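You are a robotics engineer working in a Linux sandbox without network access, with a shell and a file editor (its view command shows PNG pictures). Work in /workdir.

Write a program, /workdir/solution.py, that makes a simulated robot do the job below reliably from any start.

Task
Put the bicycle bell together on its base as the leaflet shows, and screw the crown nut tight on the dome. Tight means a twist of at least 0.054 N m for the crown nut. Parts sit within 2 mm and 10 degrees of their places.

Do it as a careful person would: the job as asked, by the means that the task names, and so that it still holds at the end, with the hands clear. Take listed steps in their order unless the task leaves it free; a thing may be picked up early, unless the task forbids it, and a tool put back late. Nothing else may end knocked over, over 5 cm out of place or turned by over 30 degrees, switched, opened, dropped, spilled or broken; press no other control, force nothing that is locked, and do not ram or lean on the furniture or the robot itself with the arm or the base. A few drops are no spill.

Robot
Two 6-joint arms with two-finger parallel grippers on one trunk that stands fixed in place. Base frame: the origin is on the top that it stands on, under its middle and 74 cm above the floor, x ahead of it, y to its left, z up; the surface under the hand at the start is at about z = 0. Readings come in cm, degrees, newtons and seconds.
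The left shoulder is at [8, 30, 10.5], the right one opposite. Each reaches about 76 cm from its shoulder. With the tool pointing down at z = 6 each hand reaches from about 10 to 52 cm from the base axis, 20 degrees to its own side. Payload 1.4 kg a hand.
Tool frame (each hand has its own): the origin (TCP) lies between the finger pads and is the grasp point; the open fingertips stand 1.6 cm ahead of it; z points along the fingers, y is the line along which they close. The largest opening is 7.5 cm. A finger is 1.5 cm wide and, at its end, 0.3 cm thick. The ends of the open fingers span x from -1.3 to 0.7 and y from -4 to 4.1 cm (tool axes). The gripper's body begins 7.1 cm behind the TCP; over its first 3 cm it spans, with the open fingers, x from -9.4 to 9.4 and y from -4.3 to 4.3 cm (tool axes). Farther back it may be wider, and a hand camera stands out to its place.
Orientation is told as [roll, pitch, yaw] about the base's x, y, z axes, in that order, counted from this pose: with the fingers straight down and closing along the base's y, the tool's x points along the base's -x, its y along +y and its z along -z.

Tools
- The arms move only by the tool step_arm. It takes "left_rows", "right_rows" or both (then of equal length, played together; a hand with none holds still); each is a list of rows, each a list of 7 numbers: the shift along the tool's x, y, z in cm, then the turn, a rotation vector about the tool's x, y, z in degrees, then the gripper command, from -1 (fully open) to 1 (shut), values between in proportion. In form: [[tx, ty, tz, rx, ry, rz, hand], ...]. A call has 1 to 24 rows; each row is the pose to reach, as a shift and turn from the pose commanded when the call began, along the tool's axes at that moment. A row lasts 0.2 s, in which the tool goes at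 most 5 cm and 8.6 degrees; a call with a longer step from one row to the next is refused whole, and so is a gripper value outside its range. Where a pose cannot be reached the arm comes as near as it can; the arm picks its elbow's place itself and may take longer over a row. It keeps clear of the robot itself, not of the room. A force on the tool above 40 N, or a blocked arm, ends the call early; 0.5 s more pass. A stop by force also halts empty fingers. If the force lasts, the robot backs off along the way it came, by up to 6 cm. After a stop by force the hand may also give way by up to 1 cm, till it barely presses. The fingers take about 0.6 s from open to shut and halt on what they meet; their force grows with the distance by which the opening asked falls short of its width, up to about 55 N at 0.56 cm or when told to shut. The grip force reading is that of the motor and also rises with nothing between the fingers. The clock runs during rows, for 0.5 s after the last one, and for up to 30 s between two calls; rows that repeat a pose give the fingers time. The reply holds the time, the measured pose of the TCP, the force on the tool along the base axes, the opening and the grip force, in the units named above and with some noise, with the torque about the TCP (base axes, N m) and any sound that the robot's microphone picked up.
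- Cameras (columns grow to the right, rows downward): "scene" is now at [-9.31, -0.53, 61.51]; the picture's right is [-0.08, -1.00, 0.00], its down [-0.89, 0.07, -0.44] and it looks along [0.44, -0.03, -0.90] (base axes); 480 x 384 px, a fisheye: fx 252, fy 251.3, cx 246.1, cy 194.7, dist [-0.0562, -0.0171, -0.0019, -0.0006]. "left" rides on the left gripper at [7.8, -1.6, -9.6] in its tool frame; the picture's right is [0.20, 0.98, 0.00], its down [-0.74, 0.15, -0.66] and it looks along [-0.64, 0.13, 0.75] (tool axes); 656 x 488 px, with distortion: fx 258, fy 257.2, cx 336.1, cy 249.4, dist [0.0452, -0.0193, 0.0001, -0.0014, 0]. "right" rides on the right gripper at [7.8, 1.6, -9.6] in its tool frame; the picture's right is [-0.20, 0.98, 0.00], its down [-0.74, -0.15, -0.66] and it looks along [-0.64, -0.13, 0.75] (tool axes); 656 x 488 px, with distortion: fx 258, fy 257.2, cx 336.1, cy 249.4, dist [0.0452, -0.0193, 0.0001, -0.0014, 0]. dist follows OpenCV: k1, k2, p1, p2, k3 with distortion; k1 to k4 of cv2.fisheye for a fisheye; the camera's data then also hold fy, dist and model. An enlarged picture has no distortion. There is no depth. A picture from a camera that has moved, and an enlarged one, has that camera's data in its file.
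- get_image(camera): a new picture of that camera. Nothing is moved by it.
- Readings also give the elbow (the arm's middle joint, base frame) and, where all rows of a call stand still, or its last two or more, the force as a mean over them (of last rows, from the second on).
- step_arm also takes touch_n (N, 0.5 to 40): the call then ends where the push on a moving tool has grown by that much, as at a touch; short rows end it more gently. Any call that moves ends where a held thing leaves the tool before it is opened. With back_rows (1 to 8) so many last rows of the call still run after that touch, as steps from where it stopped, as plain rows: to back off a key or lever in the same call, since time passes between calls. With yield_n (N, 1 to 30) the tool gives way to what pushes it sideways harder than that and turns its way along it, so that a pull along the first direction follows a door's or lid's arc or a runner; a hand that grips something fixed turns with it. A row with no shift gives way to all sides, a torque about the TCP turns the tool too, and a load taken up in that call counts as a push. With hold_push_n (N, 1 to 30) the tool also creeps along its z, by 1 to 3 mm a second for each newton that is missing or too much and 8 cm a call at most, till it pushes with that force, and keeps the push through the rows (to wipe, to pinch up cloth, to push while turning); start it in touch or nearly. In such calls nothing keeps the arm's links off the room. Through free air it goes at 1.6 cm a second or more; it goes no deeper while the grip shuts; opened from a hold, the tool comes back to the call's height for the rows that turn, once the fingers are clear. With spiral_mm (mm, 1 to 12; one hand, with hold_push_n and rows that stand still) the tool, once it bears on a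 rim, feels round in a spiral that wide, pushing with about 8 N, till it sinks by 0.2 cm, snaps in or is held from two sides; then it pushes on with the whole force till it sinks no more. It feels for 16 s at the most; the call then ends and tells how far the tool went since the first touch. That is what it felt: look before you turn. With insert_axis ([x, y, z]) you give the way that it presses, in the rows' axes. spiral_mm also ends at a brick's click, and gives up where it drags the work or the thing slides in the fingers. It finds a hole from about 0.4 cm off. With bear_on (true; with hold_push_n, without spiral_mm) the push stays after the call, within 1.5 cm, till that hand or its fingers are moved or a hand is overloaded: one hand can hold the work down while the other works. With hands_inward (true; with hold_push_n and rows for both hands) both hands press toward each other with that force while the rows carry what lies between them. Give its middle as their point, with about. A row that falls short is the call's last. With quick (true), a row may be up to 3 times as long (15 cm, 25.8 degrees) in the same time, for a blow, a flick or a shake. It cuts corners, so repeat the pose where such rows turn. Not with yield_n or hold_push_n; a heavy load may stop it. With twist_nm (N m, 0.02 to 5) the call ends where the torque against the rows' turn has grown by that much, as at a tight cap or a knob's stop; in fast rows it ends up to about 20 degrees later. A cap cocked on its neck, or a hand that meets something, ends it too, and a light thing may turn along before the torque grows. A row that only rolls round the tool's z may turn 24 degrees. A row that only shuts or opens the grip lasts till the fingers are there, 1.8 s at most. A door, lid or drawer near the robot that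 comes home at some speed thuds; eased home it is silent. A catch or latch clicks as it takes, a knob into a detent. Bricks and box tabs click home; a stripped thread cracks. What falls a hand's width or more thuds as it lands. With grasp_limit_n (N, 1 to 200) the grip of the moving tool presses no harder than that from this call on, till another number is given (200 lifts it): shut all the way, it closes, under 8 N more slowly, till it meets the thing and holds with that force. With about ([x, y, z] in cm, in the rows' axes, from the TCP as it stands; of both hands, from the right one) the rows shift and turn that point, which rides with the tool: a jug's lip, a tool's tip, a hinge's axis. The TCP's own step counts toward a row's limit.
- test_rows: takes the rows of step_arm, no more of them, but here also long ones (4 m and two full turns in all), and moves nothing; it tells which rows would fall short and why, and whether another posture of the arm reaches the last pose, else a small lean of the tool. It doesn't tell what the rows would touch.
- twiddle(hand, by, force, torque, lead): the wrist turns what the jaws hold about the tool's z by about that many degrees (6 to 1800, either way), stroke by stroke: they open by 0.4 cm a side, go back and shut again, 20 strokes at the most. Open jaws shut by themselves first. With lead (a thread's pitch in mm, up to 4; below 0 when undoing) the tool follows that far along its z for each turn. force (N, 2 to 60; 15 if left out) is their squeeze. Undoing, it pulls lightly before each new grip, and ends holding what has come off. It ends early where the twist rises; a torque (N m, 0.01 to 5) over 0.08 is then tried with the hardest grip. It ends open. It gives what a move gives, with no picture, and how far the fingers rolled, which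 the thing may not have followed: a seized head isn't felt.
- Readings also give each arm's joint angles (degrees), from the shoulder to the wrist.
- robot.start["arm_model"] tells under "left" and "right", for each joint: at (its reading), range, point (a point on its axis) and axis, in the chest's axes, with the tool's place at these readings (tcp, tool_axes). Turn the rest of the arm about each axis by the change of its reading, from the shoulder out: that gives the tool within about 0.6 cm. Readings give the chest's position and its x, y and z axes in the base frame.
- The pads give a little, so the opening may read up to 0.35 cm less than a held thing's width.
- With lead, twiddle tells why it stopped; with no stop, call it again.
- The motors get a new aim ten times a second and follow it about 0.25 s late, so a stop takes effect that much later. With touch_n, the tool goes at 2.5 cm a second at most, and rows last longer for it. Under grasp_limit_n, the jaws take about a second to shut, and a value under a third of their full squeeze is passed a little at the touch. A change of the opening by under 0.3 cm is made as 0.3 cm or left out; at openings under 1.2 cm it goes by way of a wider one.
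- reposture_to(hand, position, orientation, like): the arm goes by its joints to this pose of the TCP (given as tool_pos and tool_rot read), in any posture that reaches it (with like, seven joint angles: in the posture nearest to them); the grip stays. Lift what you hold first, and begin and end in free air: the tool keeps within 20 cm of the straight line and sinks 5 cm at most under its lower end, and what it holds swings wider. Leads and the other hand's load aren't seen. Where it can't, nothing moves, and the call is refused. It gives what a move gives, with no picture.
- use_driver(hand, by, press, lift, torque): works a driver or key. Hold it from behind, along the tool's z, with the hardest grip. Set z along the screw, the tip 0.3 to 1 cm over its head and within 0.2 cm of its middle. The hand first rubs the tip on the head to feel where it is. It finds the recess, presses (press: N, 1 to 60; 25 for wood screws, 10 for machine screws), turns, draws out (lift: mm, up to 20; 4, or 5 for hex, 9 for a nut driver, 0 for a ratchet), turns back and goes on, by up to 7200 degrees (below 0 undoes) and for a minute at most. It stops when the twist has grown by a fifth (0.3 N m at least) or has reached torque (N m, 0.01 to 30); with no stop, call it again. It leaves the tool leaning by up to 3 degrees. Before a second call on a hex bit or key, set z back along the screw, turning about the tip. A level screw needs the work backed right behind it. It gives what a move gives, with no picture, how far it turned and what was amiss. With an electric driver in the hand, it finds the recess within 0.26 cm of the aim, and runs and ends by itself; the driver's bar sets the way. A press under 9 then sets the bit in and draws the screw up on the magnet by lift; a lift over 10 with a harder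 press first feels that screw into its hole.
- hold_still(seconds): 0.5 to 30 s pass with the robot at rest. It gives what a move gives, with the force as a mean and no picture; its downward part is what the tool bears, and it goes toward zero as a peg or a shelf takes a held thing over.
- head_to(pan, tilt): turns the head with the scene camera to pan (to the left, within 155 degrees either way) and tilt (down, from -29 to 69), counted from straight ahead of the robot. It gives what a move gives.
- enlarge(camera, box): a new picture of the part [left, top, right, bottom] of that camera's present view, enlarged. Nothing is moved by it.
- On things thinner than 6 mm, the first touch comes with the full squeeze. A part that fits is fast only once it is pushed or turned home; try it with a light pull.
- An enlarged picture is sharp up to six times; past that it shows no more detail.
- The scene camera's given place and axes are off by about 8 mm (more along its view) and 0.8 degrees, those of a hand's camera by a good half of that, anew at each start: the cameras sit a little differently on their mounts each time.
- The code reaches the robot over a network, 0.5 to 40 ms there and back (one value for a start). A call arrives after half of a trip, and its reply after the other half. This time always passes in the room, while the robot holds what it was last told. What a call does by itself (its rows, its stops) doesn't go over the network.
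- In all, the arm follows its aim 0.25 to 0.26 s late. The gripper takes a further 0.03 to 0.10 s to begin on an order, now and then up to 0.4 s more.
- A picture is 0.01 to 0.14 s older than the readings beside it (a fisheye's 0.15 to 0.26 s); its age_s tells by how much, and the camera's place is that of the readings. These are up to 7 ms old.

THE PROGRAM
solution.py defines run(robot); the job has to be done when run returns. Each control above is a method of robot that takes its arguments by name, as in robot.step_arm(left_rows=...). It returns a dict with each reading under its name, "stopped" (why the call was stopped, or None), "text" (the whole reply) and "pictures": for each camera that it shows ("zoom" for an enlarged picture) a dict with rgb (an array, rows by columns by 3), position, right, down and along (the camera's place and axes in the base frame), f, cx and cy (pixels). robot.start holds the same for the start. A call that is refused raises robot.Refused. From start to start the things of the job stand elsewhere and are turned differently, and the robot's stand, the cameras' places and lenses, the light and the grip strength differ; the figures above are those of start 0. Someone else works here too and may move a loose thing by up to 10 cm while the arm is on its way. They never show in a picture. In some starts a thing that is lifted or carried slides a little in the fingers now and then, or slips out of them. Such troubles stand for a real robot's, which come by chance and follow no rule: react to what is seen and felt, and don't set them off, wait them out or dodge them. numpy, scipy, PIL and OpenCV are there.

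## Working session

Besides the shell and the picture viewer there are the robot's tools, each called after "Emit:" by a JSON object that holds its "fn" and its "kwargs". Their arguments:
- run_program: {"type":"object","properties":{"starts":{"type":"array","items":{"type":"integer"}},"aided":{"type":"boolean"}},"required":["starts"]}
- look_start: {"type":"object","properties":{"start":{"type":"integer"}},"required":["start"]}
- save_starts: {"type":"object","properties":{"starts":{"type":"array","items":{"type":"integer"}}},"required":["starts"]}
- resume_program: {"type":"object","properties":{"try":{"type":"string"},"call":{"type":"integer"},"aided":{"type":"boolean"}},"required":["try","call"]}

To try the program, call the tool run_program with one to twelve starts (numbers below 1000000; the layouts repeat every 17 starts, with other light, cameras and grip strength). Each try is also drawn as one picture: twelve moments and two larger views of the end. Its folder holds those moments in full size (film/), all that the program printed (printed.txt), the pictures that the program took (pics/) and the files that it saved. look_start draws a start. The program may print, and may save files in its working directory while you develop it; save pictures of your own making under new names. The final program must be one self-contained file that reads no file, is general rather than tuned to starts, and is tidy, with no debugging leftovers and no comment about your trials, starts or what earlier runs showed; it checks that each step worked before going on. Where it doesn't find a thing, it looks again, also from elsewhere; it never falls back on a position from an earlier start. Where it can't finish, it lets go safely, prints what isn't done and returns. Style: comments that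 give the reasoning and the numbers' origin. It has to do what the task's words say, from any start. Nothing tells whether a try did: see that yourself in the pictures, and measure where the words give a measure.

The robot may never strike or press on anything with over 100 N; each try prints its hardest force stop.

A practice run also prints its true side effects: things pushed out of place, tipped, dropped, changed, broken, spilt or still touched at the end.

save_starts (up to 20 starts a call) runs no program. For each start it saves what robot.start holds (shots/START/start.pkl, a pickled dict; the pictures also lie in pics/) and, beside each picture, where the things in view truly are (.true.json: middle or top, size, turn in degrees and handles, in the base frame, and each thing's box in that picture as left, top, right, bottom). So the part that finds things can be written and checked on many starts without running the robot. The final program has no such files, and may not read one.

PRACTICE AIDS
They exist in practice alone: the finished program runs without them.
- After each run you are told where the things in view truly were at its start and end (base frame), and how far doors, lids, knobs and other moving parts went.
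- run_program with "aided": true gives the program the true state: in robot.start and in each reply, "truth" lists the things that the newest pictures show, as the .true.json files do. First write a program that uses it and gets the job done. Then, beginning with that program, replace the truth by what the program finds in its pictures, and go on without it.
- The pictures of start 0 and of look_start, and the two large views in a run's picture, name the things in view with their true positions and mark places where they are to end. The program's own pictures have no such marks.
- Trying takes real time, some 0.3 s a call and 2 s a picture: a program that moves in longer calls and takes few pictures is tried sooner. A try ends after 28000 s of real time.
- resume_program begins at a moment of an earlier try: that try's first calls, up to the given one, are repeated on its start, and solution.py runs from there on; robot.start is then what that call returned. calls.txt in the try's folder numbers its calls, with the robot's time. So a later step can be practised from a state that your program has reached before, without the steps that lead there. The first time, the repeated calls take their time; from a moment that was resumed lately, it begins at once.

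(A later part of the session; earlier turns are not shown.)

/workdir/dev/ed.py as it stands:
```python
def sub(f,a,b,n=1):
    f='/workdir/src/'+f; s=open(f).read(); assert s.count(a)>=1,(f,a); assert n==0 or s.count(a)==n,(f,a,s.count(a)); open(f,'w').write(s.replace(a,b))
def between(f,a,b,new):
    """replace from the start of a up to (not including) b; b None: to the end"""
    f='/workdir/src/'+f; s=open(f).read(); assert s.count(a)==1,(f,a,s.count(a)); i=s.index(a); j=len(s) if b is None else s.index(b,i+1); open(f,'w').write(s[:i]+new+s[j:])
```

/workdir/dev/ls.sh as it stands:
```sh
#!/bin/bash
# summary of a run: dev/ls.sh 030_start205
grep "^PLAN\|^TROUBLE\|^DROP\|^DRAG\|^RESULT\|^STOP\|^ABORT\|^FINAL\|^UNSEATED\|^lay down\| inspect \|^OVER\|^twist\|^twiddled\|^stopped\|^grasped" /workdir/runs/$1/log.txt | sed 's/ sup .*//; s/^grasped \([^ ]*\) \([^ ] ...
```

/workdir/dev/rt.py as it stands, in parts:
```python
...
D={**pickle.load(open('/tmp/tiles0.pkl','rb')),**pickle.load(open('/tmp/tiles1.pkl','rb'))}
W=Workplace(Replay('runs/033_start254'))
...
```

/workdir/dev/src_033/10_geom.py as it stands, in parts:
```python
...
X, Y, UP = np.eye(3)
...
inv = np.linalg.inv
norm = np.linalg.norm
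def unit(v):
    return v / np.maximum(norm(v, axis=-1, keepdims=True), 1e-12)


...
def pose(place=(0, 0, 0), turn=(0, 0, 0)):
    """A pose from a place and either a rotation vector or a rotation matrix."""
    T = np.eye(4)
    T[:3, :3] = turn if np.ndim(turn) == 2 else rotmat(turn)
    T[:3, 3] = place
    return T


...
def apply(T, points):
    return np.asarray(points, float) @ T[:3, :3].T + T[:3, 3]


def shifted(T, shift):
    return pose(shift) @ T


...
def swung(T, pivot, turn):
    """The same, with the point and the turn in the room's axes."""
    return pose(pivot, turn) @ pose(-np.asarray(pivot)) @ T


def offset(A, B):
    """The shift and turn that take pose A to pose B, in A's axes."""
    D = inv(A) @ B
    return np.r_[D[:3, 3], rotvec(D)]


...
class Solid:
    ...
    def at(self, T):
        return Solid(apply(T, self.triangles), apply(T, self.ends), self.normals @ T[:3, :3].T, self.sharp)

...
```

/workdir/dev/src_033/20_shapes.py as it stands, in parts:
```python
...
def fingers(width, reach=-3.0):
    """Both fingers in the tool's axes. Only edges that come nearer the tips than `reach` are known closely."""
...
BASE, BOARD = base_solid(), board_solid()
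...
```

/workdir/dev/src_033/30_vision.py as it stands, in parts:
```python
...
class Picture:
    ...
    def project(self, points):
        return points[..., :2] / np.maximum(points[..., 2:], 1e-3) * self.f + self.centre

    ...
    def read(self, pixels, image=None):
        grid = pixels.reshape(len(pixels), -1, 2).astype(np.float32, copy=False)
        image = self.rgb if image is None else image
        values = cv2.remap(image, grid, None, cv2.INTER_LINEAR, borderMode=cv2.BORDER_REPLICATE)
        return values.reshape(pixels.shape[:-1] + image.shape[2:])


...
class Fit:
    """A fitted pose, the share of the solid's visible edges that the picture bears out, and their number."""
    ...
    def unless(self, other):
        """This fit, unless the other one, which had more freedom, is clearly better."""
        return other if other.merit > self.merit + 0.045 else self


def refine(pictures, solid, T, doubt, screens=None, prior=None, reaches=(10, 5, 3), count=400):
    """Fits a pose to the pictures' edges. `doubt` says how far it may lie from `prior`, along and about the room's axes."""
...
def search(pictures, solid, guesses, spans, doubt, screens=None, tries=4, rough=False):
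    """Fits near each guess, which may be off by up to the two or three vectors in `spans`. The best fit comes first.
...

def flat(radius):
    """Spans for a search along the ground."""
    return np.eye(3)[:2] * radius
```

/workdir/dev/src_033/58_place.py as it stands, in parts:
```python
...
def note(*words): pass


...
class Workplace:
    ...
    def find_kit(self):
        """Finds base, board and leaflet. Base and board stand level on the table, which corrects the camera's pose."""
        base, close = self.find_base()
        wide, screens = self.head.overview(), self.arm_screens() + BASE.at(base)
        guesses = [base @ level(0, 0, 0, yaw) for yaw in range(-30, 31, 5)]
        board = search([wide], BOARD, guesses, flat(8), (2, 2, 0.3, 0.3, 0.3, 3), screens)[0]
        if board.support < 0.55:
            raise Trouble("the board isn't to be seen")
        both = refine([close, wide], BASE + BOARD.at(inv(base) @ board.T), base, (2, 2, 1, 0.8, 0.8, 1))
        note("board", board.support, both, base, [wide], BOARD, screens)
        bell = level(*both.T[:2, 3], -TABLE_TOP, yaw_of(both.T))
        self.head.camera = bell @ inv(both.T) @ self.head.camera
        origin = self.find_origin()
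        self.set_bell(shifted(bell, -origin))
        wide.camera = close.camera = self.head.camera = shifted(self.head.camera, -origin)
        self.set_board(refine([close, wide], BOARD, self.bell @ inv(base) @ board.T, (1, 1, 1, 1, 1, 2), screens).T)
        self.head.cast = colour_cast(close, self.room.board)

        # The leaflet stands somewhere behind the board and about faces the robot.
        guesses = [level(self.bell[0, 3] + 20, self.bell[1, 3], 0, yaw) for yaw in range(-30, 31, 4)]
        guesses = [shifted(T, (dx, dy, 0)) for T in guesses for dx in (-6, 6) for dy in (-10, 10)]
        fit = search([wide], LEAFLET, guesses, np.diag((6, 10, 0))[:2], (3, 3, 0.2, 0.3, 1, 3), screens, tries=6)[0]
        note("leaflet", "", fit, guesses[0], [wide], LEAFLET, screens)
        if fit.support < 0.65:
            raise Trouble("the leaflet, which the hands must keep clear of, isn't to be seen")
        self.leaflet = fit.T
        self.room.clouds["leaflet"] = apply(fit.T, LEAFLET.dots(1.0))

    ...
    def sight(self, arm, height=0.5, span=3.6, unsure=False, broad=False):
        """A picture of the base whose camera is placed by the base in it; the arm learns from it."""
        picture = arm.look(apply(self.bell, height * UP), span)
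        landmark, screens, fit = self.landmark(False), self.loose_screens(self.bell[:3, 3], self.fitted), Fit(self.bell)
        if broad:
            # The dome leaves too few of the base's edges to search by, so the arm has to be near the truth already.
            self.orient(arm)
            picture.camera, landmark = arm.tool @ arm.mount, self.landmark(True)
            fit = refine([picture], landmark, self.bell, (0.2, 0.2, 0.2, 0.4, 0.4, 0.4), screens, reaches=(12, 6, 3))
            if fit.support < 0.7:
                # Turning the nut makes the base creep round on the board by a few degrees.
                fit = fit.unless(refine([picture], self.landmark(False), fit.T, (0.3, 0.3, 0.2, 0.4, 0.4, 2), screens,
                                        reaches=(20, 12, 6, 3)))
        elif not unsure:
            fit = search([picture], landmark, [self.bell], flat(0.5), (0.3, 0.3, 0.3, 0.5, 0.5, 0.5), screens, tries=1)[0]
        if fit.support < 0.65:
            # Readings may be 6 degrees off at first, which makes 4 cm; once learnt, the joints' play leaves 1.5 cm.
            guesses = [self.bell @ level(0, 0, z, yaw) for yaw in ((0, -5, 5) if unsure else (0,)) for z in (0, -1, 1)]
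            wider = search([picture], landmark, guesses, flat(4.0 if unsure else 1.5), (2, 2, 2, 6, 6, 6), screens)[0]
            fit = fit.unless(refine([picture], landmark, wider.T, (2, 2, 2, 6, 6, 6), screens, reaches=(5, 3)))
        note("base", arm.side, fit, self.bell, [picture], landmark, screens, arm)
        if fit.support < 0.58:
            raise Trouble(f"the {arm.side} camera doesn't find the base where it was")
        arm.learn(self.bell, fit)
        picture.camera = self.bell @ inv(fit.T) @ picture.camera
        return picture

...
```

```bash
cd /workdir; W=150 dev/ls.sh 033_start239 | sed -n '/inspect crown/,$p'; echo;  W=150 dev/ls.sh 033_start251; grep -B12 UNSEATED runs/033_start251/log.txt runs/033_start241/log.txt | grep "lever" | cut -c1-170
```

```text
#323 t640 c148 inspect crown nut 1.13 t0
PLAN crown nut left m2.96 sl0.0 pl1.40 as0.00 [31.4 15.59 0.01] t0 [ -0. -0. -54.] [ 0. 0. 60.] [0. 0. 0.17]
grasped 1.32 1.42
TROUBLE crown nut the crown nut can't go in as it is held
lay down crown nut [27.98 16. 1.99] 0.0
#342 t704 c157 inspect crown nut 1.16 t0
PLAN crown nut left m2.98 sl0.0 pl1.40 as0.00 [28.34 15.79 0.02] t0 [-0. 0. 21.] [ 0. 0. 60.] [0. 0. 0.17]
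grasped 1.32 1.42
twiddled fingers rolled: 0.0; strokes: 0; stopped: the wrist has no room to roll height 0.4658645630971421 113.15111796200154 2.1
twiddled fingers rolled: 0.0; strokes: 0; stopped: the wrist has no room to roll height 0.46939832491080935 113.15339659134906 2.13
twiddled fingers rolled: 0.0; strokes: 0; stopped: the wrist has no room to roll height 0.4687771883007166 113.15170927556954 2.13
TROUBLE crown nut the nut doesn't go further down
PLAN crown nut right m3.42 sl0.0 pl1.40 as0.00 [28.24 -7.01 10.19] t1 [ 0. -1. -30.] [ 0. 0. 120.] [0. 0. 0.17]
grasped 1.32 1.42
twiddled fingers rolled: 720.0; strokes: 5 height 0.32422339775083664 62.850024780215875 2.07
twiddled fingers rolled: 720.0; strokes: 5 height 0.1945005229755541 55.12198879632902 2.1
twiddled fingers rolled: 720.0; strokes: 5 height 0.055028323524922484 52.07496896227815 2.13
twiddled fingers rolled: 257.0; strokes: 4; stopped: the twist at the wrist rose to the torque asked for height -0.008978823999557406 -19.222051913514
twist 0.1 0.13053521604395363 -0.0018594578808037762 -11.857024337353808 1.26
twist 0.1 0.05196489594403063 0.005798953680618754 -4.223092912007959 1.26
twist 0.1 0.052921628641383375 0.005798953680618754 -1.632486831637126 1.26
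twist 0.1 0.06115494215371092 0.005798953680618754 1.0291767734795747 1.26
twist 0.1 0.10685012828392565 0.005798953680618754 3.4666800629775856 1.26
FINAL crown nut [-0.01 -0. 0. -0.46 -0.09 -0. ] 0.8272093734957524

#26 t75 c33 inspect thumb lever 1.14 t0
PLAN thumb lever left m3.38 sl0.0 pl1.40 as0.00 [39.46 11.76 1.72] t0 [-0. -5. 0.] [ 0. -5. 0.] [-2.61 0. 0.12]
grasped 1.35 1.4
FINAL thumb lever [-0. 0.01 -0. -0.05 0.16 0.15] 0.7944733706240557
#60 t144 c47 inspect lever spring 0.80 t0
PLAN lever spring left m2.32 sl0.0 pl1.40 as0.00 [31.69 17.41 0.02] t0 [0. 0. 1.] [0. 0. 9.] [0.9 0. 0.18]
grasped 0.52 0.58
FINAL lever spring [-0.05 0.03 0.02 0.06 -0.13 -0.26] 0.7930684051816539
#96 t220 c59 inspect double gear 2.82 t0
PLAN double gear left m3.38 sl0.0 pl1.40 as0.00 [31.94 11.69 1.52] t0 [ 0. -10. 7.] [ 0. -10. -69.] [0.03 0. 0.25]
grasped 1.72 1.8
FINAL double gear [-0. -0.02 0.01 0.04 0.12 0. ] 0.8148337518912782
#126 t282 c71 inspect keeper link 2.01 t0
PLAN keeper link right m3.22 sl0.0 pl1.40 as0.00 [31.97 6.7 1.73] t0 [ 0. -5. 90.] [ 0. -5. 50.] [0. 0.01 0.04]
grasped 2.78 2.88
FINAL keeper link [-0.01 -0.02 0.01 -0.28 -0.02 0.27] 0.9264838476537125
UNSEATED thumb lever
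PLAN thumb lever right m3.51 sl0.0 pl1.40 as0.00 [31.77 -1.79 7.1 ] t0 [ 0. -5. 85.] [-0. -5. 90.] [-2.65 0.03 0.32]
grasped 0.81 0.91
FINAL thumb lever [ 0.02 0. 0. -0.17 -0.02 -0.95] 0.8225602490147201
#208 t435 c102 inspect rotor arm 2.07 t0
PLAN rotor arm left m3.19 sl0.0 pl1.40 as0.00 [20.2 -1.63 0.01] t0 [ 0. -15. 4.] [ -0. -15. -90.] [0.08 0. 0.86]
grasped 1.01 1.11
FINAL rotor arm [-0. 0.02 0.04 0.31 -0.01 0.3 ] 0.854534114435061
#256 t528 c116 inspect first striker ring 1.47 t0
PLAN first striker ring right m3.40 sl0.0 pl1.28 as0.00 [ 26.89 -15.36 1.72] t0 [ 0. -5. -30.] [ 0. -5. 91.] [ 0.02 0. -0.04]
grasped 1.2 1.3
FINAL first striker ring [ 0.11 -0.01 -0.02 0.23 2.56 -0. ] 0.8152354755637186
#292 t608 c135 inspect second striker ring 1.53 t0
PLAN second striker ring right m3.51 sl0.0 pl1.40 as0.00 [ 26.87 -10.37 1.73] t0 [ -0. -5. 104.] [-0. -5. 91.] [ 0.02 0. -0.04]
grasped 1.2 1.3
FINAL second striker ring [-0.01 0.02 0.04 0.13 -0.08 -0. ] 0.8242151898347565
#329 t681 c161 inspect bell dome 1.11 t0
PLAN bell dome right m3.62 sl0.0 pl1.05 as0.00 [ 33. -12.8 0.91] t0 [-0. 0. 3.] [ 0. 0. 120.] [0. 0. 0.17]
grasped 5.69 5.8
FINAL bell dome [ 0.01 -0. -0.01 0.11 -0.26 0. ] 0.8056888146987358
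#371 t754 c175 inspect crown nut 1.35 t90
PLAN crown nut left m-5.73 sl0.0 pl1.40 as0.00 [43.47 8.56 0.72] t90 [ -2. -15. 1.] TURN [0.37 0. 0.65]
TROUBLE crown nut the crown nut isn't where it was seen
#377 t789 c185 inspect crown nut 0.50 t90
#379 t798 c190 inspect crown nut 0.50 t88
PLAN crown nut left m-7.67 sl0.04 pl0.43 as-0.13 [45.39 6.15 0.7 ] t88 [ -1. -22. -7.] TURN [ 0.23 -0.13 0.64]
grasped 1.33 1.42
lay down crown nut [15.81 1.08 4.19] 55.104269355467004
#388 t844 c200 inspect crown nut 0.01 t0
#390 t866 c208 inspect crown nut 0.84 t90
PLAN crown nut right m-0.26 sl0.0 pl1.40 as0.00 [16.08 0.13 0.7 ] t90 [ 2. -40. 98.] TURN [-0.29 0. 0.31]
grasped 1.33 1.42
lay down crown nut [ 15.57 -15.25 2.33] 12.640199719040146
#399 t911 c213 inspect crown nut 1.19 t0
PLAN crown nut right m3.45 sl0.0 pl1.40 as0.00 [ 15.95 -15.13 0.02] t0 [-0. -0. 43.] [ 0. 0. 120.] [0. 0. 0.17]
grasped 1.33 1.42
twiddled fingers rolled: 720.0; strokes: 5 height 0.3251954100396439 96.19523043514532 2.21
twiddled fingers rolled: 720.0; strokes: 5 height 0.1874397295403778 59.32877025552478 2.21
twiddled fingers rolled: 720.0; strokes: 5 height 0.04734817539228864 57.75239296412537 2.21
twiddled fingers rolled: 452.0; strokes: 5; stopped: the twist at the wrist rose to the torque asked for height -0.029965456371359167 -78.357593811161
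twist 0.1 0.0040005377045926 0.01170382775997928 -94.97849185806965 1.27
twist 0.1 0.01890730541131702 0.01170382775997928 -92.13080089348496 1.27
twist 0.1 0.011296414650905235 0.01170382775997928 -88.78189855437773 1.27
twist 0.1 0.0195464677854362 0.01170382775997928 -85.8762560668815 1.27
twist 0.1 0.012368841946374812 0.01170382775997928 -83.15681797067961 1.27
twist 0.1 0.002654759418698997 0.01170382775997928 -80.07851219696072 1.27
twist 0.1 0.04506982204923383 0.01170382775997928 -76.99160034590021 1.27
twist 0.1 0.02349342271062433 0.01170382775997928 -74.27664232576473 1.27
twist 0.1 0.04279326244045236 0.01170382775997928 -71.54722431018868 1.27
twist 0.1 0.04422491438117786 0.01170382775997928 -68.67019999445729 1.27
twist 0.1 0.03323705491661382 0.01170382775997928 -65.79872345121099 1.27
twist 0.1 0.05019581613624043 0.01170382775997928 -62.63765727112149 1.27
twist 0.1 0.020184837755783704 0.01170382775997928 -59.86033731961654 1.27
twist 0.1 0.018876991431295828 0.024171366590753585 -94.89163395429266 1.27
twist 0.1 0.032708962290945574 0.024171366590753585 -91.85617863517707 1.27
twist 0.1 0.012561412623790166 0.024171366590753585 -88.97419121428857 1.27
twist 0.1 0.0448933781683407 0.024171366590753585 -85.96386010729428 1.27
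twist 0.1 0.010023816042574143 0.024171366590753585 -82.55272124817044 1.27
twist 0.1 0.038481122387042974 0.024171366590753585 -79.9175955734294 1.27
twist 0.1 0.01611971912421916 0.024171366590753585 -76.83556349483956 1.27
twist 0.1 0.01595057513708839 0.024171366590753585 -74.26759140272219 1.27
twist 0.1 0.02299716348583327 0.024171366590753585 -71.24416959987211 1.27
twist 0.1 -0.004432573197544105 0.024171366590753585 -68.33233691146978 1.27
twist 0.1 -0.032578494753372135 0.024171366590753585 -65.1846296500263 1.27
twist 0.1 0.0021306633069675014 0.024171366590753585 -62.34686509557192 1.27
twist 0.1 -0.011108931479279143 0.024171366590753585 -59.801137445036595 1.27
twist 0.1 0.007402807223533943 0.007506998992993581 -94.74081208874792 1.27
twist 0.1 0.0022248782553651045 0.007506998992993581 -91.6144020611816 1.27
twist 0.1 -0.004950060738674456 0.007506998992993581 -88.74484174533035 1.27
twist 0.1 -0.0029375333013009894 0.007506998992993581 -85.6044359686633 1.27
twist 0.1 0.0076016716778226625 0.007506998992993581 -83.01899453251934 1.27
twist 0.1 0.08951323609219627 0.007506998992993581 -80.42337201731426 1.27
twist 0.1 0.1248604530577475 0.007506998992993581 -77.86879313933302 1.27
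twist 0.1 0.1139796208358975 -0.010144903597704714 -97.7185794605452 1.27
FINAL crown nut [ 0.02 -0. -0.05 0.02 0.45 0. ] 0.8293125604243489
runs/033_start251/log.txt-#176 t363 c81 watch thumb lever sup 0.83 n 301 [ 0.02 -0.01 -0.    0.17  0.08 -5.51]
runs/033_start251/log.txt-EARLIER thumb lever [ 0.02  0.01 -0.    0.01  0.05 -5.24] 0.8322312884299463
runs/033_start251/log.txt:UNSEATED thumb lever
runs/033_start241/log.txt-#168 t353 c82 watch thumb lever sup 0.85 n 306 [-0.01  0.02  0.    0.13 -0.09 -3.76]
runs/033_start241/log.txt-EARLIER thumb lever [-0.01  0.02  0.   -0.08 -0.05 -4.06] 0.8455169554482148
runs/033_start241/log.txt:UNSEATED thumb lever
```

```bash
cd /workdir; cat src/55_plan.py; sed -n '/^#323/,/^TROUBLE crown nut the nut/p' runs/033_start239/log.txt | grep -v "orient\| base " | cut -c1-200; grep -h SOUND runs/033*/log.txt | sort | uniq -c
```

```text
# ----------------------------------------------------------------------------------------------
# Choosing a hand, a grip and a way.
# ----------------------------------------------------------------------------------------------

MOST_LEAN = 43.0  # beyond that, the gripper's body comes lower than its fingertips


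class Hold:
    """A way to hold a part: `held` is its pose in the tool's axes, `start` and `goal` are its poses before and after.

    `play` is how much wider than the part the fingers are as they come down around it, and `aside` is how
    far their middle then lies beside the part's.
    """

    def __init__(self, arm, part, grip, start, goal, merit):
        self.arm, self.part, self.start, self.goal, self.merit = arm, part, start, goal, merit
        self.held, self.width, self.play, self.aside = inv(part.grips[grip]), part.widths[grip], TAKE_PLAY, 0.0

    @property
    def tool(self):
        """The tool's pose for taking the part."""
        return self.start @ inv(self.held)

    @property
    def place(self):
        return self.arm.tool @ self.held

    @property
    def firm(self):
        """Whether the opening is that of the part; the pads give by about 0.1 cm."""
        return abs(self.arm.width + 0.1 - self.width) < 0.32

    def found_at(self, T):
        """Takes in a new sight of the part: the hand follows its place and heading, but not the less certain lean."""
        spot = apply(inv(self.held), TIP * UP)
        before, now = apply(self.start, spot), apply(T, spot)
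        tool = shifted(swung(self.tool, before, rotvec(T @ inv(self.start)) * UP), now - before)
        self.start, self.held = T, inv(tool) @ T


def rate_tools(room, arm, part, tools, widths, play, lift, most_lean=MOST_LEAN, slack=0.0):
    """How good each pose of the tool is for taking or leaving the part; -inf where it can't be had.

    The hand has to reach that pose and one `lift` above it. With `slack`, the fingers may brush things.
    """
    merits, lean = np.full(len(tools), -np.inf), angle_between(tools[:, :3, 2], -UP)
    k = np.nonzero(lean < most_lean)[0]
    k = k[room.headroom(tools[k], widths[k] + play) > 0.03 - slack]
    if not len(k):
        return merits
    angles = arm.angles_for(tools[k])
    leeway = np.minimum(arm.leeway(angles), arm.leeway(arm.angles_for(shifted(tools[k], UP * lift))))
    k, angles, leeway = (values[leeway > 1.5] for values in (k, angles, leeway))
    if not len(k):
        return merits
    # The fingertips may come close to what lies below them, but should keep off what lies beside them.
    low, beside, above = (room.gaps(shifted(tools[k], UP * h), widths[k], widths[k] + play, part.name)
                          for h in (0, 0.25, 1.2))
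    low, beside = np.minimum(low, room.headroom(tools[k], widths[k] + play)), np.minimum(beside, above)
    merit = 4.0 * (np.minimum(beside, 0.25) + np.minimum(low, 0)) + 1.5 * np.minimum(low, 0.2)
    merit += 0.04 * np.minimum(leeway, 12) - 0.015 * lean[k]
    # The wrist should have room left to roll either way.
    merit -= 0.01 * np.maximum(np.abs(angles[:, -1] - arm.chain.limits[-1].mean()) - 70, 0)
    # The hand's own camera should see its fingertips.
    sightlines = np.linspace(TIP * UP, arm.mount[:3, 3], 14)[3:] @ tools[k, :3, :3].swapaxes(1, 2) + tools[k, None, :3, 3]
    merit -= 1.5 * (cKDTree(room.cloud(part.name)).query(sightlines)[0].min(1) < 0.5)
    free = (np.minimum(low, beside - 0.02) > 0.02 - slack) & (link_gaps(arm, angles, room.cloud()) > 0)
    merits[k] = np.where(free, merit, -np.inf)
    return merits


def rate_grips(room, arm, part, poses, usable, play, lift, slack=0.0):
    """The same for each usable grip of the part, in each of its poses."""
    merits = np.full((len(part.grips), len(poses)), -np.inf)
    tools = (poses[None] @ part.grips[usable, None]).reshape(-1, 4, 4)
    widths = np.repeat(part.widths[usable], len(poses))
    merits[usable] = rate_tools(room, arm, part, tools, widths, play, lift, slack=slack).reshape(-1, len(poses))
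    return merits


class Picks:
    """All the ways in which the hands can take a part from where it lies."""

    def __init__(self, room, arms, part, start, play=TAKE_PLAY, slack=0.0):
        self.room, self.part, self.starts, self.play = room, part, start @ part.spins, play
        usable = np.ones(len(part.grips), bool)
        self.merits = {arm: rate_grips(room, arm, part, self.starts, usable, play, 1.5, slack) for arm in arms}
        self.shunned = {arm: np.zeros(self.merits[arm].shape, bool) for arm in arms}

    def shun(self, arm, tool, for_good=False):
        """Makes the ways within 1.5 cm and 25 degrees of one that has failed count less; the second time, not at all."""
        D = inv(tool) @ self.starts[None] @ self.part.grips[:, None]
        like = (norm(D[..., :3, 3], axis=-1) < 1.5) & (np.einsum("...ii", D) > 2 + 2 * np.cos(np.radians(25)))
        self.merits[arm][like] -= np.where(self.shunned[arm][like] | for_good, np.inf, 1.0)
        self.shunned[arm] |= like

    def best(self, holds):
        """The best of the holds, with as much play as there is room for; or None."""
        hold = max((hold for hold in holds if hold.merit > -np.inf), key=lambda hold: hold.merit, default=None)
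        if hold:
            extras, spare = np.linspace(0, (1.4 - self.play) / 2, 7), []
            for side in (1, -1):
                tools = np.array([shifted(hold.tool, 0.25 * UP) @ pose((0, side * extra / 2, 0)) for extra in extras])
                wide = hold.width + self.play + extras
                gaps = np.minimum(self.room.gaps(tools, hold.width, wide, self.part.name), self.room.headroom(tools, wide))
                spare.append(extras[gaps >= min(gaps[0] - 0.01, 0.25)].max())
            # The fingers come down evenly, but where one is short of room the other keeps its usual play.
            spare = np.minimum(spare, max(min(spare), (TAKE_PLAY - self.play) / 2))
            hold.play, hold.aside = self.play + spare.sum(), (spare[0] - spare[1]) / 2
            hold.held[1, 3] -= hold.aside
        return hold

    def for_goal(self, goal, lift, usable=True):
        """The best way to bring the part to that pose with one grip, or None."""
        part, goals, holds = self.part, goal @ self.part.spins, []
        for arm, taking in self.merits.items():
            putting = rate_grips(self.room, arm, part, goals, (taking.max(1) > -np.inf) & usable, RELEASE_PLAY, lift)
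            # With the fingers closing along x, the other hand's camera sees between them from the side.
            putting += 0.3 * np.abs(part.grips[:, :3, 1] @ goals[:, 0, :3].T)
            merits = taking.max(1) + putting.max(1) - part.flaws
            k = merits.argmax()
            holds.append(Hold(arm, part, k, self.starts[taking[k].argmax()], goals[putting[k].argmax()], merits[k]))
        return self.best(holds)

    def for_turning(self):
        """The best way to take the part so as to lay it down again, upright or nearer to that; or None."""
        holds, lean = [], angle_between(self.part.grips[:, :3, 2], -UP)
        for arm, taking in self.merits.items():
            merits = taking.max(1) - self.part.flaws - 0.01 * lean - 0.1 * np.maximum(lean - MOST_LEAN, 0)
            k = merits.argmax()
            holds.append(Hold(arm, self.part, k, self.starts[taking[k].argmax()], None, merits[k]))
        return self.best(holds)


def free_spots(room, part, arm):
    """Up to four level places with room around them, near the middle of both hands' reach."""
    spots = np.array(list(product(np.arange(16, 40, 2.0), np.arange(-24, 25, 2.0), [0.0])))
    # Within some 15 cm of either shoulder, the hand would meet its own arm.
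    spots = spots[norm(np.abs(spots[:, :2]) - np.abs(arm.chain.points[0, :2]), axis=1) > 17]
    around = spots[:, None] + at_height(circle(part.size / 2 + 1.5, n=8), 0)
    floors = room.floor(around)
    spots[:, 2] = floors[:, 0]
    things = room.cloud(part.name)
    free = cKDTree(things[things[:, 2] < 12, :2]).query(spots[:, :2])[0] - part.size / 2
    merits = np.where((np.ptp(floors, axis=1) == 0) & (free > 1.5), np.minimum(free, 5), -np.inf)
    # The gripper's body, which passes at about the base's height, needs 12 cm around the post to turn freely.
    merits += 0.5 * np.minimum(norm((spots - room.bell[:3, 3])[:, :2], axis=1), 12) - 0.2 * norm(spots[:, :2] - (28, 0), axis=1)
    chosen = []
    while len(chosen) < 4 and merits.max() > -np.inf:
        chosen.append(spots[merits.argmax()])
        merits[norm(spots - chosen[-1], axis=1) < 7] = -np.inf
    return chosen


def put_downs(room, hold):
    """Poses of the tool for laying a held part down, as upright as the hand can turn it. The best one comes first."""
    arm, part, tool = hold.arm, hold.part, inv(hold.held)
    # Over the last 25 degrees a part falls upright by itself. If more are left, the hand leans further,
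    # which lets the part drop by up to 4 cm; it then tips onto another face. The dome has no face on its
    # side, and rights itself only from under 67 degrees, so for it the hand lies nearly level.
    lean = angle_between(tool[:3, 2], -UP)
    has_side = any(abs(rest[2]) < 0.5 for rest in part.rests)
    most = 37.0 if lean < 37 + 25 else 55.0 if has_side else 90.0
    tool = pose(turn=unit(turn_between(tool[:3, 2], -UP)) * max(lean - most, 0)) @ tool
    dots = apply(tool @ hold.held, part.dots)
    low = min(dots[:, 2].min(), hand_corners(tool[None], hold.width + RELEASE_PLAY)[..., 2].min())
    tool = shifted(tool, -np.r_[dots.mean(0)[:2], low - 0.15])
    tools = np.array([level(*spot, yaw) @ tool for spot in free_spots(room, part, arm) for yaw in range(0, 360, 20)])
    merits = np.concatenate([rate_tools(room, arm, part, batch, np.full(18, hold.width), RELEASE_PLAY, 1.5, most + 1)
                             for batch in tools.reshape(-1, 18, 4, 4)] or [[]])
    return [tools[k] for k in np.argsort(-merits, kind="stable") if merits[k] > -np.inf]


def drags(room, arms, part, T):
    """Ways to draw a part to where it has more room, with shut fingers pressed on it: (hand, pose of the tool, shift)."""
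    dots, things = apply(T, part.dots), room.cloud(part.name)
    things = things[np.abs(things[:, 2] - dots[:, 2].min() - 4.15) < 4]
    shifts = at_height(np.concatenate([circle(radius, n=16) for radius in (1, 2, 3)]), 0)
    paths = thinned(dots, 0.2) + shifts[:, None, None] * np.linspace(0, 1, 7)[:, None, None]
    # On its way the part must not run into anything, nor up a step.
    gaps, steps = cKDTree(things).query(paths)[0].min(-1), (room.bearer(paths) - paths[..., 2]).max(-1)
    free = (gaps.min(1) > min(gaps[0, 0], 0.25) - 0.05) & (steps.max(1) < max(steps[0, 0], 0) + 0.1)
    merits = np.minimum(cKDTree(things[:, :2]).query(paths[:, -1, :, :2])[0].min(-1), 2.5)
    merits -= 0.1 * norm(dots.mean(0) + shifts - (28, 0, 0), axis=1)
    top = dots[(dots[:, 2] - 0.3 * norm((dots - dots.mean(0))[:, :2], axis=1)).argmax()]
    tools = np.array([hand_pose(top, *angles) @ pose((-0.06, 0, -TIP))
                      for angles in product(range(0, 360, 30), range(-30, 31, 15), range(-30, 31, 15))])
    for shift in shifts[free][np.argsort(-merits[free])][:8]:
        rates = np.array([sum(rate_tools(room, arm, part, shifted(tools, shift * share), np.zeros(len(tools)), 0.0, 1.5)
                              for share in (0, 0.5, 1)) for arm in arms])
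        if rates.max() > -np.inf:
            side, k = np.unravel_index(rates.argmax(), rates.shape)
            yield arms[side], tools[k], shift


def within_reach(arm, T):
    """Joint angles for the pose, leaning the fingers outward about their tips as far as the wrist's limit asks."""
    tip = apply(T, TIP * UP)
    axis = unit(np.cross(tip - arm.chain.points[0], UP))
    angles = arm.angles_for([pose(tip, axis * lean) @ pose(-tip) @ T for lean in np.arange(0, 40, 1.5)])
    good = arm.leeway(angles) > 1.0
    if not good.any():
        raise NoWay(f"the {arm.side} hand can't reach {np.round(tip, 1)}")
    return angles[good.argmax()]


def raised(arm, angles, height):
    """The posture with the shoulder turned up until the TCP is at that height; that never hits the wrist's limit."""
    options = angles - np.outer(np.arange(0, 60, 1.0), np.eye(6)[1])
    high = arm.poses_at(options)[:, 2, 3] >= height
    return options[high.argmax() if high.any() else -1]


def free_ways(room, arm, goal, load=None):
    """Free ways to the goal posture, as corners in joint angles: straight, or over and before the things between."""
    here = arm.angles
    if room.path_gap(arm, [here, goal], load) > 0:
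        yield [goal]
    for aside, back, height in product((0, 3), (0, 5, 12), (7, 10, 13, 16, 20)):
        ends, tops = [], []
        try:
            for T in arm.poses_at([here, goal]):
                # A hand under the cup or the lever has to move aside as it rises.
                T = shifted(T, UP * np.clip(height - T[2, 3], 0, 7) + aside * unit((T - room.bell)[:3, 3] * (1, 1, 0)))
                # The leaflet stands behind everything else, so a way nearer to the robot passes it.
                nearer = (-np.clip(T[0, 3] - 22, 0, back), 0, 0)
                ends.append(within_reach(arm, T))
                tops.append(raised(arm, within_reach(arm, shifted(T, nearer)), height))
        except NoWay:
            continue
        way = [ends[0], *tops, ends[1], goal]
        if room.path_gap(arm, [here] + way, load) > 0:
            yield way
#323 t640 c148 inspect crown nut 1.13 t0 sup 0.74 n 375 [ 0.01 -0.01  0.06 -0.06 -0.03  5.75]
PLAN crown nut left m2.96 sl0.0 pl1.40 as0.00 [31.4  15.59  0.01] t0 [ -0.  -0. -54.] [ 0.  0. 60.] [0.   0.   0.17]
#325 t646 c148 part crown nut sup 0.74 n 375 [-0.04  0.02  0.03  0.05 -0.07  5.63]
   slide [ 0.02 -0.01 -0.03]
#327 t649 c148 part crown nut sup 0.72 n 375 [-0.01  0.02  0.03  0.04 -0.04 -1.68]
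   slide [ 0.02 -0.01 -0.03]
   miss [-0.24  0.21 -0.94] False 0.0
#329 t650 c149 part crown nut sup 0.71 n 375 [ 0.02  0.01  0.03  0.03 -0.05 -1.45]
   slide [ 0.03 -0.03 -0.07]
   miss [ 0.03  0.03 -0.91] False 0.0
#331 t655 c149 part crown nut sup 0.72 n 375 [-0.05  0.    0.02  0.   -0.03 -2.04]
   slide [ 0.04 -0.03 -0.06]
   miss [-0.14  0.11  0.04] False 0.0
#333 t656 c149 part crown nut sup 0.72 n 375 [ 0.03 -0.   -0.02  0.01 -0.05 -1.67]
   slide [ 0.02 -0.02 -0.03]
   miss [ 0.03 -0.01 -0.01] False 0.0
grasped 1.32 1.42 [ 0.03 -0.08 -0.09 -0.17  0.07  0.04]
stand by right 1.2241446105045855 30.76793564866754
oracle left hand would fall short: row 1, 2, 8, 11, 12, 13, 14 (row 1: joint 6 at its end (1 is at the shoulder); short by 8.0 cm and 136.0 degrees; another posture of the arm reaches the last pose)
#338 t673 c151 watch crown nut sup 0.83 n 409 [ 0.01 -0.06 -0.2   0.13 -0.4  -0.  ]
#339 t673 c153 watch crown nut sup 0.83 n 409 [ 0.04 -0.   -0.05 -0.27  0.45  0.  ]
   at [-0.01 -0.17 -1.15] 0.1828053918806439 in hand [ 0.04 -0.   -0.05 -0.32  0.63  0.14] lag [0.08 0.1  0.05] [0. 0. 1.] 1.32
TROUBLE crown nut the crown nut can't go in as it is held
lay down crown nut [27.98 16.    1.99] 0.0
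still crown nut 1.37
#342 t704 c157 inspect crown nut 1.16 t0 sup 0.79 n 375 [ 0.36 -0.38  0.06 -0.01  0.03  6.49]
PLAN crown nut left m2.98 sl0.0 pl1.40 as0.00 [28.34 15.79  0.02] t0 [-0.  0. 21.] [ 0.  0. 60.] [0.   0.   0.17]
#344 t717 c158 part crown nut sup 0.75 n 375 [-0.16  0.05  0.09  0.02 -0.08 -0.14]
   slide [ 0.03  0.02 -0.07]
#346 t719 c158 part crown nut sup 0.75 n 375 [-0.05  0.    0.06  0.01 -0.05 -1.65]
   slide [ 0.07  0.05 -0.13]
   miss [-0.15  0.09 -1.02] False 0.0
#348 t721 c158 part crown nut sup 0.76 n 375 [-0.03 -0.01  0.05 -0.01  0.01 -1.99]
   slide [ 0.1   0.07 -0.16]
   miss [-0.07  0.05 -0.  ] False 0.0
grasped 1.32 1.42 [-0.08  0.1   0.03 -0.05  0.29  0.04]
stand by right 1.2486864882209594 30.8535022512156
oracle left hand would fall short: row 1, 2, 8, 11, 12, 13, 14 (row 1: joint 6 at its end (1 is at the shoulder); short by 7.7 cm and 135.0 degrees; another posture of the arm reaches the last pose)
#353 t735 c160 watch crown nut sup 0.83 n 431 [-0.11  0.05 -0.01  0.03  0.14  0.  ]
#354 t735 c162 watch crown nut sup 0.84 n 433 [-0.1   0.    0.07 -0.03  0.4  -0.  ]
   at [ 0.02 -0.06 -1.19] 0.34842279609835936 in hand [-0.1   0.    0.07 -0.05  0.5   0.13] lag [ 0.13  0.06 -0.04] [ 0.   1.1 -0.6] 1.32
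best seat 0.03 0.48999999999999977 [ 0.  0. -0.] 0.3484227960912385
#359 t744 c163 watch crown nut sup 0.83 n 426 [ 0.04 -0.01 -0.07  0.23 -0.05 -0.  ]
   at [-0.07  0.   -0.68] 0.5870075109374601 in hand [-0.    0.   -0.    0.11  0.06 -0.06] lag [ 0.11 -0.1  -0.02] [ 0.6 -0.3 -0.3] 1.32
#364 t750 c164 watch crown nut sup 0.81 n 428 [ 0.02 -0.04 -0.03  0.04 -0.13  0.  ]
   at [-0.   -0.01 -0.67] 0.1478323673681954 in hand [-0.04 -0.    0.01 -0.05 -0.06 -0.05] lag [ 0.01 -0.04 -0.06] [ 0.3 -1.5  0.2] 1.32
#369 t752 c165 watch crown nut sup 0.82 n 424 [-0.02  0.02 -0.05  0.06 -0.02  0.  ]
   at [ 0.01  0.   -0.47] 0.11355726914618751 in hand [-0.01  0.   -0.02  0.05  0.01  0.  ] lag [ 0.03 -0.03 -0.04] [ 1.2 -1.3  0. ] 1.32
best seat 0.03 0.48999999999999977 [0. 0. 0.] 0.11355726913241342
#374 t756 c166 watch crown nut sup 0.84 n 499 [-0.01 -0.    0.1  -0.09 -0.14 -0.  ]
twiddled fingers rolled: 0.0; strokes: 0; stopped: the wrist has no room to roll height 0.4658645630971421 113.15111796200154 2.1
#379 t762 c166 watch crown nut sup 0.85 n 500 [-0.    0.01 -0.   -0.07 -0.01  0.  ]
   miss [0.04 0.02 0.02] False 0.0
#384 t767 c168 watch crown nut sup 0.85 n 498 [-0.01 -0.    0.1  -0.12 -0.09 -0.  ]
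twiddled fingers rolled: 0.0; strokes: 0; stopped: the wrist has no room to roll height 0.46939832491080935 113.15339659134906 2.13
#389 t772 c168 watch crown nut sup 0.86 n 501 [-0.01  0.    0.   -0.17 -0.    0.  ]
   miss [ 0.04 -0.01  0.03] False 0.0
#394 t777 c170 watch crown nut sup 0.86 n 499 [-0.01 -0.    0.1   0.03 -0.11 -0.  ]
twiddled fingers rolled: 0.0; strokes: 0; stopped: the wrist has no room to roll height 0.4687771883007166 113.15170927556954 2.13
#399 t779 c170 watch crown nut sup 0.85 n 500 [-0.01  0.    0.   -0.15 -0.02  0.  ]
   miss [0.01 0.01 0.02] False 0.0
TROUBLE crown nut the nut doesn't go further down
```

```bash
cd /workdir; python3 - <<'E'
exec(open('/workdir/dev/ed.py').read())
between('58_place.py','''        if fit.support < 0.65:
            # Readings may be 6''','''        note("base", arm.side''','''        # Readings may be 10 degrees and 5 cm off at first; once learnt, the joints' play leaves 1.5 cm.
        for lean, radius in ((0, 1.5), (4, 4.5), (8, 6.0))[:3 if unsure else 1]:
            if fit.support < 0.65:
                fit = fit.unless(search_around(picture, landmark, self.bell, lean, radius, screens))
''')
sub('30_vision.py','''def flat(radius):''','''def search_around(picture, solid, T, lean, radius, screens):
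    """The best fit within `radius` of pose T, and turned from it by up to about `lean` degrees around each axis."""
    axes, doubt = radius * picture.camera[:3, :3].T, (2, 2, 2, 6, 6, 6)
    guesses = [shifted(T @ pose(turn=turn), depth / 3 * axes[2])
               for turn in product({0, -lean, lean}, repeat=3) for depth in range(-2, 3)]
    return refine([picture], solid, search([picture], solid, guesses, axes[:2], doubt, screens, tries=6)[0].T, doubt, screens,
                  reaches=(5, 3))


def flat(radius):''')
E
grep -n "def sight" -A32 src/58_place.py; cat > /tmp/t6.py <<'E'
exec(open('/workdir/dev/rt.py').read())
rng=np.random.default_rng(0)
runs=[r for r in sorted(D) if r[5:8] in('030','032','033')]
for run in runs[int(sys.argv[1])::2]:
    bell=D[run]['bell']; s=run[5:]; seen={}
    for f in sorted(glob.glob(run+'/pics/0[2-7][0-9]_zoom.png')):
        p=P_(f); c=p.camera
        if c[2,3]>45 or p.width<600: continue
        d=apply(inv(c),bell[:3,3]-UP)
        if norm(p.project(d)-(p.width/2,p.height/2))>120 or not 550<p.f[0]<1100: continue
        arm=W.arms[0 if c[1,3]>bell[1,3] else 1]
        if seen.get(arm.side,0)>=1: continue
        seen[arm.side]=1
        for extra in (0,4):
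            tool=c@inv(arm.mount); wrist=apply(tool,-18*UP)
            p.camera=swung(c,wrist,unit(rng.normal(size=3))*extra); screens=fingers(7.5).at(p.camera@inv(arm.mount)); fit=Fit(bell); k=0
            for lean,radius in ((0,1.5),(4,4.5),(8,6.)):
                if fit.support<.65: fit=fit.unless(search_around(p,BASE,bell,lean,radius,screens)); k+=1
            s+=f' | {arm.side[0]} {k} {fit.support:.2f} {norm(offset(bell,fit.T)[:3]):.1f}cm {norm(offset(bell,fit.T)[3:]):.0f}d'
    print(s,flush=True)
E
export OMP_NUM_THREADS=1; timeout 500 python3 /tmp/t6.py 0 > /tmp/o0 & timeout 500 python3 /tmp/t6.py 1 > /tmp/o1; wait; cat /tmp/o0 /tmp/o1
```

```text
244:    def sight(self, arm, height=0.5, span=3.6, unsure=False, broad=False):
245-        """A picture of the base whose camera is placed by the base in it; the arm learns from it."""
246-        picture = arm.look(apply(self.bell, height * UP), span)
247-        landmark, screens, fit = self.landmark(False), self.loose_screens(self.bell[:3, 3], self.fitted), Fit(self.bell)
248-        if broad:
249-            # The dome leaves too few of the base's edges to search by, so the arm has to be near the truth already.
250-            self.orient(arm)
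251-            picture.camera, landmark = arm.tool @ arm.mount, self.landmark(True)
252-            fit = refine([picture], landmark, self.bell, (0.2, 0.2, 0.2, 0.4, 0.4, 0.4), screens, reaches=(12, 6, 3))
253-            if fit.support < 0.7:
254-                # Turning the nut makes the base creep round on the board by a few degrees.
255-                fit = fit.unless(refine([picture], self.landmark(False), fit.T, (0.3, 0.3, 0.2, 0.4, 0.4, 2), screens,
256-                                        reaches=(20, 12, 6, 3)))
257-        elif not unsure:
258-            fit = search([picture], landmark, [self.bell], flat(0.5), (0.3, 0.3, 0.3, 0.5, 0.5, 0.5), screens, tries=1)[0]
259-        # Readings may be 10 degrees and 5 cm off at first; once learnt, the joints' play leaves 1.5 cm.
260-        for lean, radius in ((0, 1.5), (4, 4.5), (8, 6.0))[:3 if unsure else 1]:
261-            if fit.support < 0.65:
262-                fit = fit.unless(search_around(picture, landmark, self.bell, lean, radius, screens))
263-        note("base", arm.side, fit, self.bell, [picture], landmark, screens, arm)
264-        if fit.support < 0.58:
265-            raise Trouble(f"the {arm.side} camera doesn't find the base where it was")
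266-        arm.learn(self.bell, fit)
267-        picture.camera = self.bell @ inv(fit.T) @ picture.camera
268-        return picture
269-
270-    def orient(self, arm):
271-        """Lets the arm learn from whatever its camera sees of board and base, wherever it is."""
272-        picture, T = arm.wide_view(), pose(apply(arm.tool, TIP * UP))
273-        landmark = (self.landmark(True).at(self.bell) + LEAFLET.at(self.leaflet).mute()).at(inv(T))
274-        screens = self.loose_screens(T[:3, 3], self.fitted, np.inf) + PALM.at(arm.tool) + self.other(arm).solid()
275-        fit = refine([picture], landmark, T, (0.3, 0.3, 0.3, 0.6, 0.6, 0.6), screens, reaches=(10, 5, 3), count=300)
276-        miss = offset(T, fit.T)
030_start204 | l 1 0.76 0.3cm 2d | l 2 0.77 2.4cm 5d | r 1 0.74 0.6cm 2d | r 2 0.74 2.2cm 3d
030_start206 | l 1 0.77 1.0cm 1d | l 2 0.76 2.7cm 4d | r 1 0.74 1.7cm 5d | r 1 0.74 1.3cm 4d
030_start208 | l 1 0.80 1.1cm 3d | l 2 0.81 3.0cm 7d | r 2 0.74 4.2cm 8d | r 2 0.74 5.8cm 10d
030_start211 | l 1 0.76 0.9cm 2d | l 2 0.76 2.4cm 3d | r 1 0.77 1.1cm 3d | r 2 0.77 2.4cm 6d
030_start214 | l 1 0.80 1.2cm 3d | l 2 0.80 2.6cm 4d | r 1 0.72 1.4cm 5d | r 2 0.72 2.4cm 6d
030_start218 | l 1 0.84 0.6cm 3d | l 2 0.84 2.0cm 4d | r 1 0.78 1.3cm 6d | r 2 0.78 3.3cm 6d
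032_start221 | l 1 0.80 1.2cm 2d | l 2 0.80 3.2cm 5d | r 1 0.74 1.1cm 2d | r 2 0.74 2.6cm 5d
032_start226 | l 1 0.82 1.9cm 3d | l 2 0.82 3.9cm 5d | r 1 0.65 0.7cm 3d | r 2 0.65 2.1cm 5d
032_start229 | l 1 0.78 0.5cm 3d | l 2 0.78 1.6cm 7d | r 1 0.75 0.8cm 3d | r 2 0.75 1.4cm 6d
032_start231 | l 1 0.79 1.1cm 3d | l 1 0.79 1.7cm 2d | r 1 0.71 1.3cm 6d | r 2 0.71 3.1cm 9d
032_start233 | l 1 0.80 0.9cm 3d | l 1 0.76 2.7cm 5d | r 1 0.75 1.0cm 2d | r 1 0.75 1.2cm 2d
032_start235 | l 1 0.77 2.0cm 3d | l 2 0.77 3.6cm 6d | r 1 0.74 1.5cm 6d | r 2 0.74 2.6cm 8d
033_start239 | l 1 0.75 1.7cm 3d | l 2 0.75 2.7cm 6d | r 1 0.78 1.6cm 4d | r 2 0.78 3.1cm 5d
033_start241 | l 1 0.76 2.2cm 3d | l 2 0.76 4.3cm 7d | r 1 0.76 1.7cm 4d | r 2 0.76 2.1cm 7d
033_start243 | l 1 0.82 1.1cm 3d | l 2 0.83 1.9cm 5d | r 1 0.72 1.0cm 3d | r 2 0.72 3.1cm 7d
033_start247 | l 1 0.84 1.5cm 2d | l 2 0.84 3.2cm 4d | r 1 0.72 2.3cm 5d | r 2 0.73 3.5cm 7d
033_start249 | l 1 0.76 1.6cm 3d | l 2 0.76 3.1cm 4d | r 1 0.70 1.2cm 2d | r 1 0.69 2.0cm 3d
033_start253 | l 1 0.74 0.7cm 2d | l 2 0.74 2.4cm 6d | r 1 0.76 0.9cm 2d | r 1 0.77 2.5cm 4d
030_start205 | l 1 0.73 1.4cm 3d | l 2 0.73 2.6cm 6d | r 1 0.80 1.8cm 4d | r 2 0.80 3.7cm 7d
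030_start207 | l 1 0.78 2.2cm 4d | l 2 0.78 4.2cm 7d | r 1 0.70 1.8cm 4d | r 2 0.70 3.9cm 7d
030_start209 | l 1 0.82 1.5cm 3d | l 1 0.82 1.7cm 2d | r 1 0.74 0.7cm 3d | r 1 0.74 2.1cm 4d
030_start212 | l 1 0.78 0.4cm 3d | l 2 0.78 2.3cm 4d | r 1 0.77 0.6cm 2d | r 2 0.77 2.5cm 6d
030_start216 | l 1 0.74 0.7cm 2d | l 1 0.74 1.5cm 3d | r 1 0.76 0.6cm 3d | r 2 0.76 2.4cm 5d
030_start220 | l 1 0.75 1.0cm 3d | l 2 0.75 3.2cm 6d | r 1 0.69 1.9cm 4d | r 1 0.69 1.9cm 1d
032_start224 | l 1 0.81 2.0cm 3d | l 2 0.81 3.7cm 7d | r 1 0.66 1.6cm 3d | r 2 0.66 2.8cm 6d
032_start228 | l 1 0.77 1.3cm 2d | l 2 0.77 2.8cm 4d | r 1 0.78 0.5cm 3d | r 2 0.78 2.1cm 6d
032_start230 | l 1 0.82 1.0cm 2d | l 1 0.82 0.8cm 4d | r 1 0.68 1.9cm 5d | r 1 0.68 1.0cm 3d
032_start232 | l 1 0.74 1.2cm 3d | l 2 0.75 3.1cm 5d | r 1 0.76 0.7cm 2d | r 1 0.76 1.8cm 5d
032_start234 | l 1 0.74 1.8cm 3d | l 2 0.74 4.0cm 7d | r 1 0.76 0.9cm 3d | r 1 0.74 1.1cm 7d
032_start237 | l 1 0.79 1.0cm 3d | l 1 0.79 1.1cm 2d | r 1 0.70 2.0cm 5d | r 2 0.71 3.8cm 7d
033_start240 | l 1 0.84 0.9cm 2d | l 1 0.84 2.1cm 3d | r 1 0.84 1.7cm 4d | r 2 0.84 2.9cm 6d
033_start242 | l 1 0.80 2.1cm 5d | l 2 0.80 4.3cm 8d | r 2 0.69 3.5cm 9d | r 2 0.69 3.4cm 11d
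033_start244 | l 1 0.72 1.2cm 3d | l 1 0.74 0.5cm 4d | r 1 0.78 0.8cm 3d | r 2 0.78 2.8cm 4d
033_start248 | l 1 0.75 1.2cm 3d | l 2 0.75 3.0cm 3d | r 2 0.72 1.6cm 5d | r 1 0.72 1.3cm 6d
033_start251 | l 1 0.71 2.0cm 3d | l 1 0.72 0.9cm 3d | r 1 0.75 0.8cm 3d | r 1 0.75 1.2cm 7d
033_start254 | l 1 0.77 0.9cm 3d | l 2 0.77 2.5cm 4d | r 1 0.68 1.0cm 4d | r 2 0.68 2.9cm 6d
```

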